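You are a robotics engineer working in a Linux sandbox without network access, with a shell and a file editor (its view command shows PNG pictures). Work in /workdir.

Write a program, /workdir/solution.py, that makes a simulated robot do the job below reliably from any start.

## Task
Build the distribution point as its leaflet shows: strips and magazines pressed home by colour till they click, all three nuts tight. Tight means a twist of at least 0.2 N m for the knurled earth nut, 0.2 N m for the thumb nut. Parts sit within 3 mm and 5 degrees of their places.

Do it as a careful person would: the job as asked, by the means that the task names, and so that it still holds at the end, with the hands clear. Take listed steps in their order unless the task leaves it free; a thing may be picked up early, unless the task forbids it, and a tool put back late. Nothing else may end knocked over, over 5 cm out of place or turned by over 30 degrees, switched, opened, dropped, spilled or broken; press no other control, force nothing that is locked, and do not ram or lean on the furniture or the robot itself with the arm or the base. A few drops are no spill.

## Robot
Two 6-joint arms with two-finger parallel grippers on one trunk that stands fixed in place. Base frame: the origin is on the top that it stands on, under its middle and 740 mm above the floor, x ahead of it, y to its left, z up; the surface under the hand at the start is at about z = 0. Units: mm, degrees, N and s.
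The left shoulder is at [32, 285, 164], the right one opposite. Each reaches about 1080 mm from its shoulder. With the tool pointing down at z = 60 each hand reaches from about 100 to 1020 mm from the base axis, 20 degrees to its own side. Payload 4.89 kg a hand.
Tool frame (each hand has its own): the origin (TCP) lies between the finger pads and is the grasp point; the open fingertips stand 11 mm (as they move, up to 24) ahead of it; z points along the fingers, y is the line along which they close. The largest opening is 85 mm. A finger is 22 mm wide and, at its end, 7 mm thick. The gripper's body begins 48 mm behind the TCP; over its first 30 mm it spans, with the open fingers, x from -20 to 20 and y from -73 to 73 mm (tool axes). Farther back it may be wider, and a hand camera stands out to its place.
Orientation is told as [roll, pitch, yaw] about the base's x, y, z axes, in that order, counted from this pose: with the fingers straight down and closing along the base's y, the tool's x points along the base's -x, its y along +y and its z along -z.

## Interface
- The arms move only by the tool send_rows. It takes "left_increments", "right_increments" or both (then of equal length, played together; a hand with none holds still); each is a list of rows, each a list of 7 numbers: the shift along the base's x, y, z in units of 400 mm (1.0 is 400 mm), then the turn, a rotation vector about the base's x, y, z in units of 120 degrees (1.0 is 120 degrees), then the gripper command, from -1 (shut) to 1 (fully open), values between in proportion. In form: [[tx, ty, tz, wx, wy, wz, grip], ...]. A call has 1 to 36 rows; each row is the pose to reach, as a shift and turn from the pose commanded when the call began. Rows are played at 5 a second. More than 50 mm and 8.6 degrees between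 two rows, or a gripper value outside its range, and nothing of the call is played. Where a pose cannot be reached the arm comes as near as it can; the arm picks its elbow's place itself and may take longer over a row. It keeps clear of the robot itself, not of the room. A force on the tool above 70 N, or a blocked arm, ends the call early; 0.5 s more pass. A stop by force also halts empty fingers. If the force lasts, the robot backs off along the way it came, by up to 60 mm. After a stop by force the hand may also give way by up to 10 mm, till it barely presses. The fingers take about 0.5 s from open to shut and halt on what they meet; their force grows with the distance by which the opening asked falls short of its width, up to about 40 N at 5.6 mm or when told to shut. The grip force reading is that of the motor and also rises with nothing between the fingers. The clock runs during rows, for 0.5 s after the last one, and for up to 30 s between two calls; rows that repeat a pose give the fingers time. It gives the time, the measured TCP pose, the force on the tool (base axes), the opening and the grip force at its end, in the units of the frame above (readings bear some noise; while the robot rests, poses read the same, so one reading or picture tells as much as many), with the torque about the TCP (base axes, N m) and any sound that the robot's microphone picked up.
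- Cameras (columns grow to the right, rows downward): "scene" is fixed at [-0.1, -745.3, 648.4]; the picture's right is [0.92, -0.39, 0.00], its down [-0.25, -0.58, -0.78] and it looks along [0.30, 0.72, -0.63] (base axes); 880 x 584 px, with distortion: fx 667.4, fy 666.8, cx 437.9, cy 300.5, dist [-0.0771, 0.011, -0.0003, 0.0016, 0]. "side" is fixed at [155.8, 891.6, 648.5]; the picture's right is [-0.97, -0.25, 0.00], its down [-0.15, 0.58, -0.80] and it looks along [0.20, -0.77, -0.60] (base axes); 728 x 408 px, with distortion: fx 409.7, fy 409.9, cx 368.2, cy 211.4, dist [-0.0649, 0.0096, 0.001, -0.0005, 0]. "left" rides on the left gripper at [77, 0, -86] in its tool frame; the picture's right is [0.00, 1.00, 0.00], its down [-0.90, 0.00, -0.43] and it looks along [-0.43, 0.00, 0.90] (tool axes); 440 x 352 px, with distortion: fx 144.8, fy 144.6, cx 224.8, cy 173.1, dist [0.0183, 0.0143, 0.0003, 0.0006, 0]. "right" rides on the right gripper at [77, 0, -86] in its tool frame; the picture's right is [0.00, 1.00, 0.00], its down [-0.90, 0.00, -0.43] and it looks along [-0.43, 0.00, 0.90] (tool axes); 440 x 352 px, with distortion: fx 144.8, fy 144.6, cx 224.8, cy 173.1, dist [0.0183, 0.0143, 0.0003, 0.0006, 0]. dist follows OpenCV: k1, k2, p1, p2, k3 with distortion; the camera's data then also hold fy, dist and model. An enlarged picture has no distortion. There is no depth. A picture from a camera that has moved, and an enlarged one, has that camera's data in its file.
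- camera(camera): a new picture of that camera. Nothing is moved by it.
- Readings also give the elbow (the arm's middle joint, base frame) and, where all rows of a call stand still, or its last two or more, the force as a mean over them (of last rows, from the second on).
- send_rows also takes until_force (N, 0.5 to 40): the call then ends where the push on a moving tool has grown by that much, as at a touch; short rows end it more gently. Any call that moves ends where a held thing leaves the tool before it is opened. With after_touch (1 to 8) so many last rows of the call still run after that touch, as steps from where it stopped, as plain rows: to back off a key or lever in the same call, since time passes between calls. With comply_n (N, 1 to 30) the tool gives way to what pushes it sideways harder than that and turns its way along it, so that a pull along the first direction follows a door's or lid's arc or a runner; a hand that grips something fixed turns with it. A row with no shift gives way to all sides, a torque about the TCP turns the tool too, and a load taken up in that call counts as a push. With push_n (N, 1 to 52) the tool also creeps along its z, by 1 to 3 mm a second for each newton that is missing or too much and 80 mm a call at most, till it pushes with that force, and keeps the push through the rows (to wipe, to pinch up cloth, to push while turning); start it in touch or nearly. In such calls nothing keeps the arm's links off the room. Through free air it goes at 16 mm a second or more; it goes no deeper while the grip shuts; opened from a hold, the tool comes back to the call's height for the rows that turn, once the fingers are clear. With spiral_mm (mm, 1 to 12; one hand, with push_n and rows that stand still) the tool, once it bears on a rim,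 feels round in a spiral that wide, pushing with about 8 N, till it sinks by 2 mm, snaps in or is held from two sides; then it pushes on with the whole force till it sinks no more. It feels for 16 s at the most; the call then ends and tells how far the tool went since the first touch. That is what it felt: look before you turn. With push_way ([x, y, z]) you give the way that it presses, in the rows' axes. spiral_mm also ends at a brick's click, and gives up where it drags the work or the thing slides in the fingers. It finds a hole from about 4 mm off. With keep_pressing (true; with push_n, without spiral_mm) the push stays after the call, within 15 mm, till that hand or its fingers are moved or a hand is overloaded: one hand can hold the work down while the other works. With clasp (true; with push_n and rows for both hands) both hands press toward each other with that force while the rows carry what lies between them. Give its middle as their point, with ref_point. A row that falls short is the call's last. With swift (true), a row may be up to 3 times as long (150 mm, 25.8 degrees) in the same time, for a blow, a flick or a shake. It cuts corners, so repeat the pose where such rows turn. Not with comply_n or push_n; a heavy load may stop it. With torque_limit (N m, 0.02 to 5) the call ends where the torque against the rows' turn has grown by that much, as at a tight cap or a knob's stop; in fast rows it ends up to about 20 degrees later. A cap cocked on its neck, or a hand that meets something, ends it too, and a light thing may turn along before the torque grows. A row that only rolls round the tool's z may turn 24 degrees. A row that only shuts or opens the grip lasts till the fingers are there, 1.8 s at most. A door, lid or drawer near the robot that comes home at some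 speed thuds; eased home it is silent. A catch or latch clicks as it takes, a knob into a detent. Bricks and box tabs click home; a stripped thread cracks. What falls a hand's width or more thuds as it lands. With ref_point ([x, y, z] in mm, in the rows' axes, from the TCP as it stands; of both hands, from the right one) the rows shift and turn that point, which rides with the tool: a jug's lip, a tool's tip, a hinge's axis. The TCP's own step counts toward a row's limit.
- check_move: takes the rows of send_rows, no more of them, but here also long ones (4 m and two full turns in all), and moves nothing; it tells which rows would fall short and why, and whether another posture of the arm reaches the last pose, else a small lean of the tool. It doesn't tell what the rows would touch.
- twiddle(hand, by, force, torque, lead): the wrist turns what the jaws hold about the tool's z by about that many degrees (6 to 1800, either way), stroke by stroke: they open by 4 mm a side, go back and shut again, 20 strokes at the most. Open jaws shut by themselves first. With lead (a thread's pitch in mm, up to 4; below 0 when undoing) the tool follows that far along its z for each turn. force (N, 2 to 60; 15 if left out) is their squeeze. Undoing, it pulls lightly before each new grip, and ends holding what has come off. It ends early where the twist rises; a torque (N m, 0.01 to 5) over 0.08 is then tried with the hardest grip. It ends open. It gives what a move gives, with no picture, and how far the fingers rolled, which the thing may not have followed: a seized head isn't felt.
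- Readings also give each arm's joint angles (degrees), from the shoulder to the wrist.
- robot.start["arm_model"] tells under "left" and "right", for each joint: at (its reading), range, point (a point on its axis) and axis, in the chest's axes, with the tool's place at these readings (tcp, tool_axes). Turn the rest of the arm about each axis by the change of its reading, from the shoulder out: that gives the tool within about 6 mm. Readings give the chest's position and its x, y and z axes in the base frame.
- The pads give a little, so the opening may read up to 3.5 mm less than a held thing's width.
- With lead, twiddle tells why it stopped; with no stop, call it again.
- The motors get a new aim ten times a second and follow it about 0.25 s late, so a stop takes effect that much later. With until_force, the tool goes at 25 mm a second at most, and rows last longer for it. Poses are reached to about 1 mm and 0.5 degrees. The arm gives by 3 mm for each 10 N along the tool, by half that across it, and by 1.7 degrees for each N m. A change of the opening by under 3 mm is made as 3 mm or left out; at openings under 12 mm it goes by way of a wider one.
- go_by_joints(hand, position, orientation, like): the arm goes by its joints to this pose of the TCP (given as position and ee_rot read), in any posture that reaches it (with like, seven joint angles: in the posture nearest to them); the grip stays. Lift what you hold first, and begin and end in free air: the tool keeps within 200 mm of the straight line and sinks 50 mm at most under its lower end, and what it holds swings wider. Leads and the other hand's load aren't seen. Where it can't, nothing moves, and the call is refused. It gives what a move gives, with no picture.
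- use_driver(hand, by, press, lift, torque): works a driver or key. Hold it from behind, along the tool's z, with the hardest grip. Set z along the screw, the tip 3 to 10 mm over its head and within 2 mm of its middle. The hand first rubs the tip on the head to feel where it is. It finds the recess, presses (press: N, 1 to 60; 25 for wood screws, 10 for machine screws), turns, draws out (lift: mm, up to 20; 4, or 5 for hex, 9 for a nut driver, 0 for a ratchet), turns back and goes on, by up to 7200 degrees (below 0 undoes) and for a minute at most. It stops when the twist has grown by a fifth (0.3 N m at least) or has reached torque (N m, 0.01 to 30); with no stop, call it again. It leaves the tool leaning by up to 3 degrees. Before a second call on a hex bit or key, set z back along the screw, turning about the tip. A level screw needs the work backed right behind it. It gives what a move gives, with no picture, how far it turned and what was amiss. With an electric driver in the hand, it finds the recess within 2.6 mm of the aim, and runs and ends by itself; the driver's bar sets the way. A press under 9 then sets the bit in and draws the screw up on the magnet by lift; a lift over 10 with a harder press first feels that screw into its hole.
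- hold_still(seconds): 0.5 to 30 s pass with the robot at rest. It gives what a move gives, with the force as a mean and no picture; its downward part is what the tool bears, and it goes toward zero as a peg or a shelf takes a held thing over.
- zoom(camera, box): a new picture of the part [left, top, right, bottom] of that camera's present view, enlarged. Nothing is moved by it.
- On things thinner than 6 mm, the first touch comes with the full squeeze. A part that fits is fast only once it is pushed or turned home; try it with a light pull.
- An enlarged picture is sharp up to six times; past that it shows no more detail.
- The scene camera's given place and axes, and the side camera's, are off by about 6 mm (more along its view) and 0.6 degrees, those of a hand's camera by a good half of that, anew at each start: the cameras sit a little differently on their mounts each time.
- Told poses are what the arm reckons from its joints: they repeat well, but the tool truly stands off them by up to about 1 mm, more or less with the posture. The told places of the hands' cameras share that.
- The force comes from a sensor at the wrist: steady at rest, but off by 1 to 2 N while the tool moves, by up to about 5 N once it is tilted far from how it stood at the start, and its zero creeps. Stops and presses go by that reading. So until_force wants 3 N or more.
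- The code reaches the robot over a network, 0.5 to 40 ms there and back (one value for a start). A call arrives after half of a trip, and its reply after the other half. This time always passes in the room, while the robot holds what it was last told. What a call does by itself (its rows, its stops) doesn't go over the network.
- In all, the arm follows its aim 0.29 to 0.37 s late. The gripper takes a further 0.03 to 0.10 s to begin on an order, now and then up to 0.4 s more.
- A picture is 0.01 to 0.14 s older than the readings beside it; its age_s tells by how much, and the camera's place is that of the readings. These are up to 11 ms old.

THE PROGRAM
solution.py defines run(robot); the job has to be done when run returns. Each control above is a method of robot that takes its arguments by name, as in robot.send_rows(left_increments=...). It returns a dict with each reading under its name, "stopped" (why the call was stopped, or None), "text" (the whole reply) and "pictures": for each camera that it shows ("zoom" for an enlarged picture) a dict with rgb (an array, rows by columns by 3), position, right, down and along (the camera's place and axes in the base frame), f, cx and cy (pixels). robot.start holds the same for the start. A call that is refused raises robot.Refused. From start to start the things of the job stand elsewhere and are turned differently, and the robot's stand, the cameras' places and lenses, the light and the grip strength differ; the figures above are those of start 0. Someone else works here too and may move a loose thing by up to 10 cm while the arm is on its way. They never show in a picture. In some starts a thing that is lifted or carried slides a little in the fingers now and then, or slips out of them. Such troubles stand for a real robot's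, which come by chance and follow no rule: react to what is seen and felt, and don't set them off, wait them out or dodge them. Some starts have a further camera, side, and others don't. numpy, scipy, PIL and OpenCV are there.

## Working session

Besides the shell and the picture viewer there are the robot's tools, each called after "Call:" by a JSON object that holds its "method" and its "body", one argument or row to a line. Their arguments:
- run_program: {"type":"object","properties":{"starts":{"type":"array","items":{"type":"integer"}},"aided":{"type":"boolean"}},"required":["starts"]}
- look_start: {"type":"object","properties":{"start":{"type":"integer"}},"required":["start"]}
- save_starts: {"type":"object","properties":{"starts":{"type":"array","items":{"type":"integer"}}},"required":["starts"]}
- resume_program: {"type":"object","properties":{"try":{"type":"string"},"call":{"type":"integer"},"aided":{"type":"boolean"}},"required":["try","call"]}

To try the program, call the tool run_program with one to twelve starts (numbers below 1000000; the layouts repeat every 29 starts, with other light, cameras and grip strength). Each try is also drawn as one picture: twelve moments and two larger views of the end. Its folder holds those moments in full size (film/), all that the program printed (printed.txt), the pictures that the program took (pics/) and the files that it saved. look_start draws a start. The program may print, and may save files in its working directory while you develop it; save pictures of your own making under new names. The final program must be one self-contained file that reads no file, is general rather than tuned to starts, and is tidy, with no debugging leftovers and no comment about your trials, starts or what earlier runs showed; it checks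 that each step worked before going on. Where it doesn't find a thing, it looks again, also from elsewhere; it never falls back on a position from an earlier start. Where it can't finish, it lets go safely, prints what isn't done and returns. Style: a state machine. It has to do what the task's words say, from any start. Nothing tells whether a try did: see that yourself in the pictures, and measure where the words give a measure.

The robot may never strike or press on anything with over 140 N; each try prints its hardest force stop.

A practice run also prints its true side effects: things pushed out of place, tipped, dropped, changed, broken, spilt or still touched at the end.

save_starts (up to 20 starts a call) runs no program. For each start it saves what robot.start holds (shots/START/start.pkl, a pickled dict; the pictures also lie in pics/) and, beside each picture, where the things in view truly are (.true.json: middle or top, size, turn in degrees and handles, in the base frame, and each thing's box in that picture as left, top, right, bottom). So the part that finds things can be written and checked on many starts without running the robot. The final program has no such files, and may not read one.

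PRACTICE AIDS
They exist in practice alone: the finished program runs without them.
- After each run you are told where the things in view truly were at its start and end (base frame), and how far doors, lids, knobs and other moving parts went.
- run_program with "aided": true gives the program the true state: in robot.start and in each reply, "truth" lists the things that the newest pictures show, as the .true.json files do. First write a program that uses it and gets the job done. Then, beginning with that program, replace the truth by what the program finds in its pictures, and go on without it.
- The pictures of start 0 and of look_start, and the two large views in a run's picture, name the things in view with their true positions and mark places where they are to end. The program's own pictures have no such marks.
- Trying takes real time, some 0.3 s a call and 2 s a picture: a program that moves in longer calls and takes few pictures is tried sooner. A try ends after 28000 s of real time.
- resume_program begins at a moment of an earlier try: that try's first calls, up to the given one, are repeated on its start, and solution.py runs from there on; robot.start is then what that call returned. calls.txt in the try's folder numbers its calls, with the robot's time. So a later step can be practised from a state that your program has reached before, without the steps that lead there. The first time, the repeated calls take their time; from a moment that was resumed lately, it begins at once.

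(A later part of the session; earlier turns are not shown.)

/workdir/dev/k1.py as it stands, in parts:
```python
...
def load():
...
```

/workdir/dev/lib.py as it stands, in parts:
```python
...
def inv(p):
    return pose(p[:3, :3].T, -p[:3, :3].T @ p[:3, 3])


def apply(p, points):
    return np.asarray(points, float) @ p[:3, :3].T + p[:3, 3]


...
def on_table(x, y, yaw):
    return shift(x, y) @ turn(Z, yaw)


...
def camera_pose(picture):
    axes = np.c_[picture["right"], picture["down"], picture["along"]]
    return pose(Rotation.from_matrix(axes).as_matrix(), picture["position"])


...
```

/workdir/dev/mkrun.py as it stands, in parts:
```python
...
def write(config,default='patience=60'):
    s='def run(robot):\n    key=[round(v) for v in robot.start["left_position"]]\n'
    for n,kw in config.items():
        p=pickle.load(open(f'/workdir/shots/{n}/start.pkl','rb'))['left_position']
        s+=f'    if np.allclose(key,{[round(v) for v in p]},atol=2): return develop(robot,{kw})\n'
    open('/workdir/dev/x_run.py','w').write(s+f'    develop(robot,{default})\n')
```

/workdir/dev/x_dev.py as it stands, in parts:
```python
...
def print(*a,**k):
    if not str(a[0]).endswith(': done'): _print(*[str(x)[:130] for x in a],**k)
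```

View /workdir/runs/035_start121/film.png

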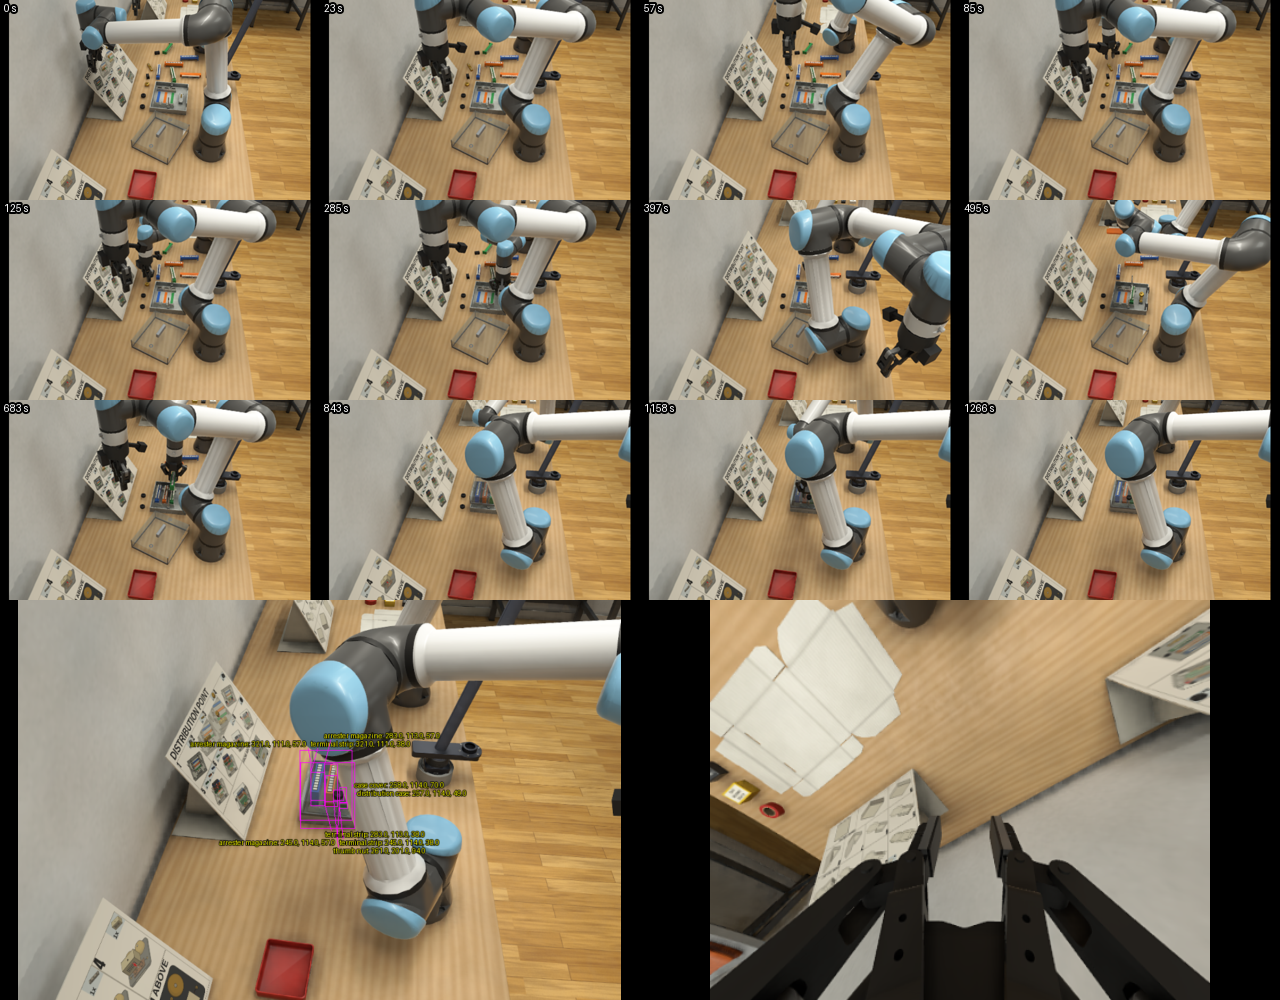

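```bash
cd /workdir/dev; cat > /tmp/gr.py <<'E'
import sys,glob,json; sys.path.insert(0,'/workdir/dev')
from lib import *
case=on_table(257,114,-93); seats=apply(case,[(65,-92,22),(-65,-92,22)]); print(seats.round())
ims=[]
for f in sorted(glob.glob('/workdir/runs/035_start121/pics/*_zoom.json'))[::-1]:
    p=json.load(open(f)); l=apply(inv(camera_pose(p)),seats); im=cv2.imread(f[:-4]+'png')
    u=l[:,:2]/l[:,2:]*p['f']+(p['cx'],p['cy'])
    if (l[:,2]>0).all() and 12<u[0,0]<im.shape[1]-12 and 12<u[0,1]<im.shape[0]-12:
        k=640/im.shape[1]; im=cv2.resize(im,(640,512),interpolation=cv2.INTER_CUBIC)
        for q in u: cv2.circle(im,tuple((q*k).astype(int).tolist()),48,(255,0,255),1)
        cv2.putText(im,f.split('/')[-1][:3],(4,22),0,0.8,(0,255,255),2); ims.append(im)
    if len(ims)==6: break
cv2.imwrite('/tmp/g121.png',np.vstack([np.hstack(ims[:3]),np.hstack(ims[3:])]))
E
python3 /tmp/gr.py
```

```text
[[162.  54.  22.]
 [169. 184.  22.]]
```

View /tmp/g121.png

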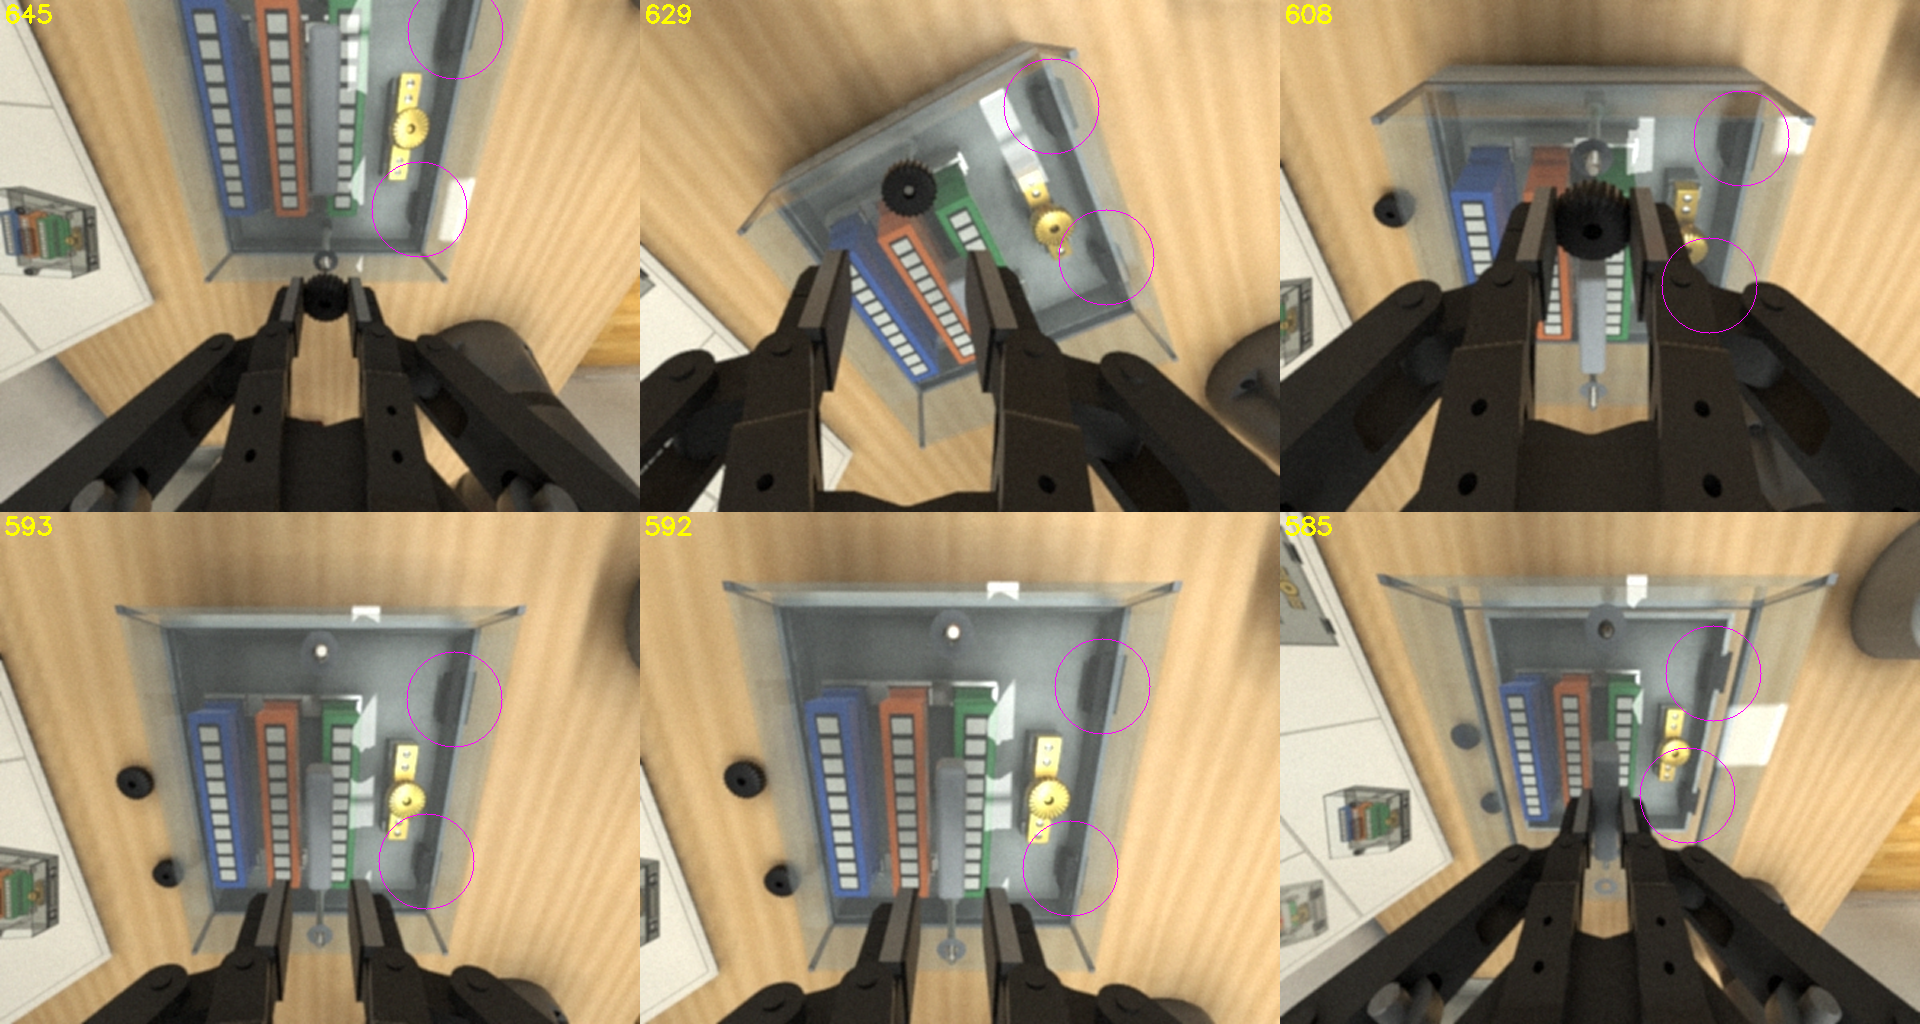

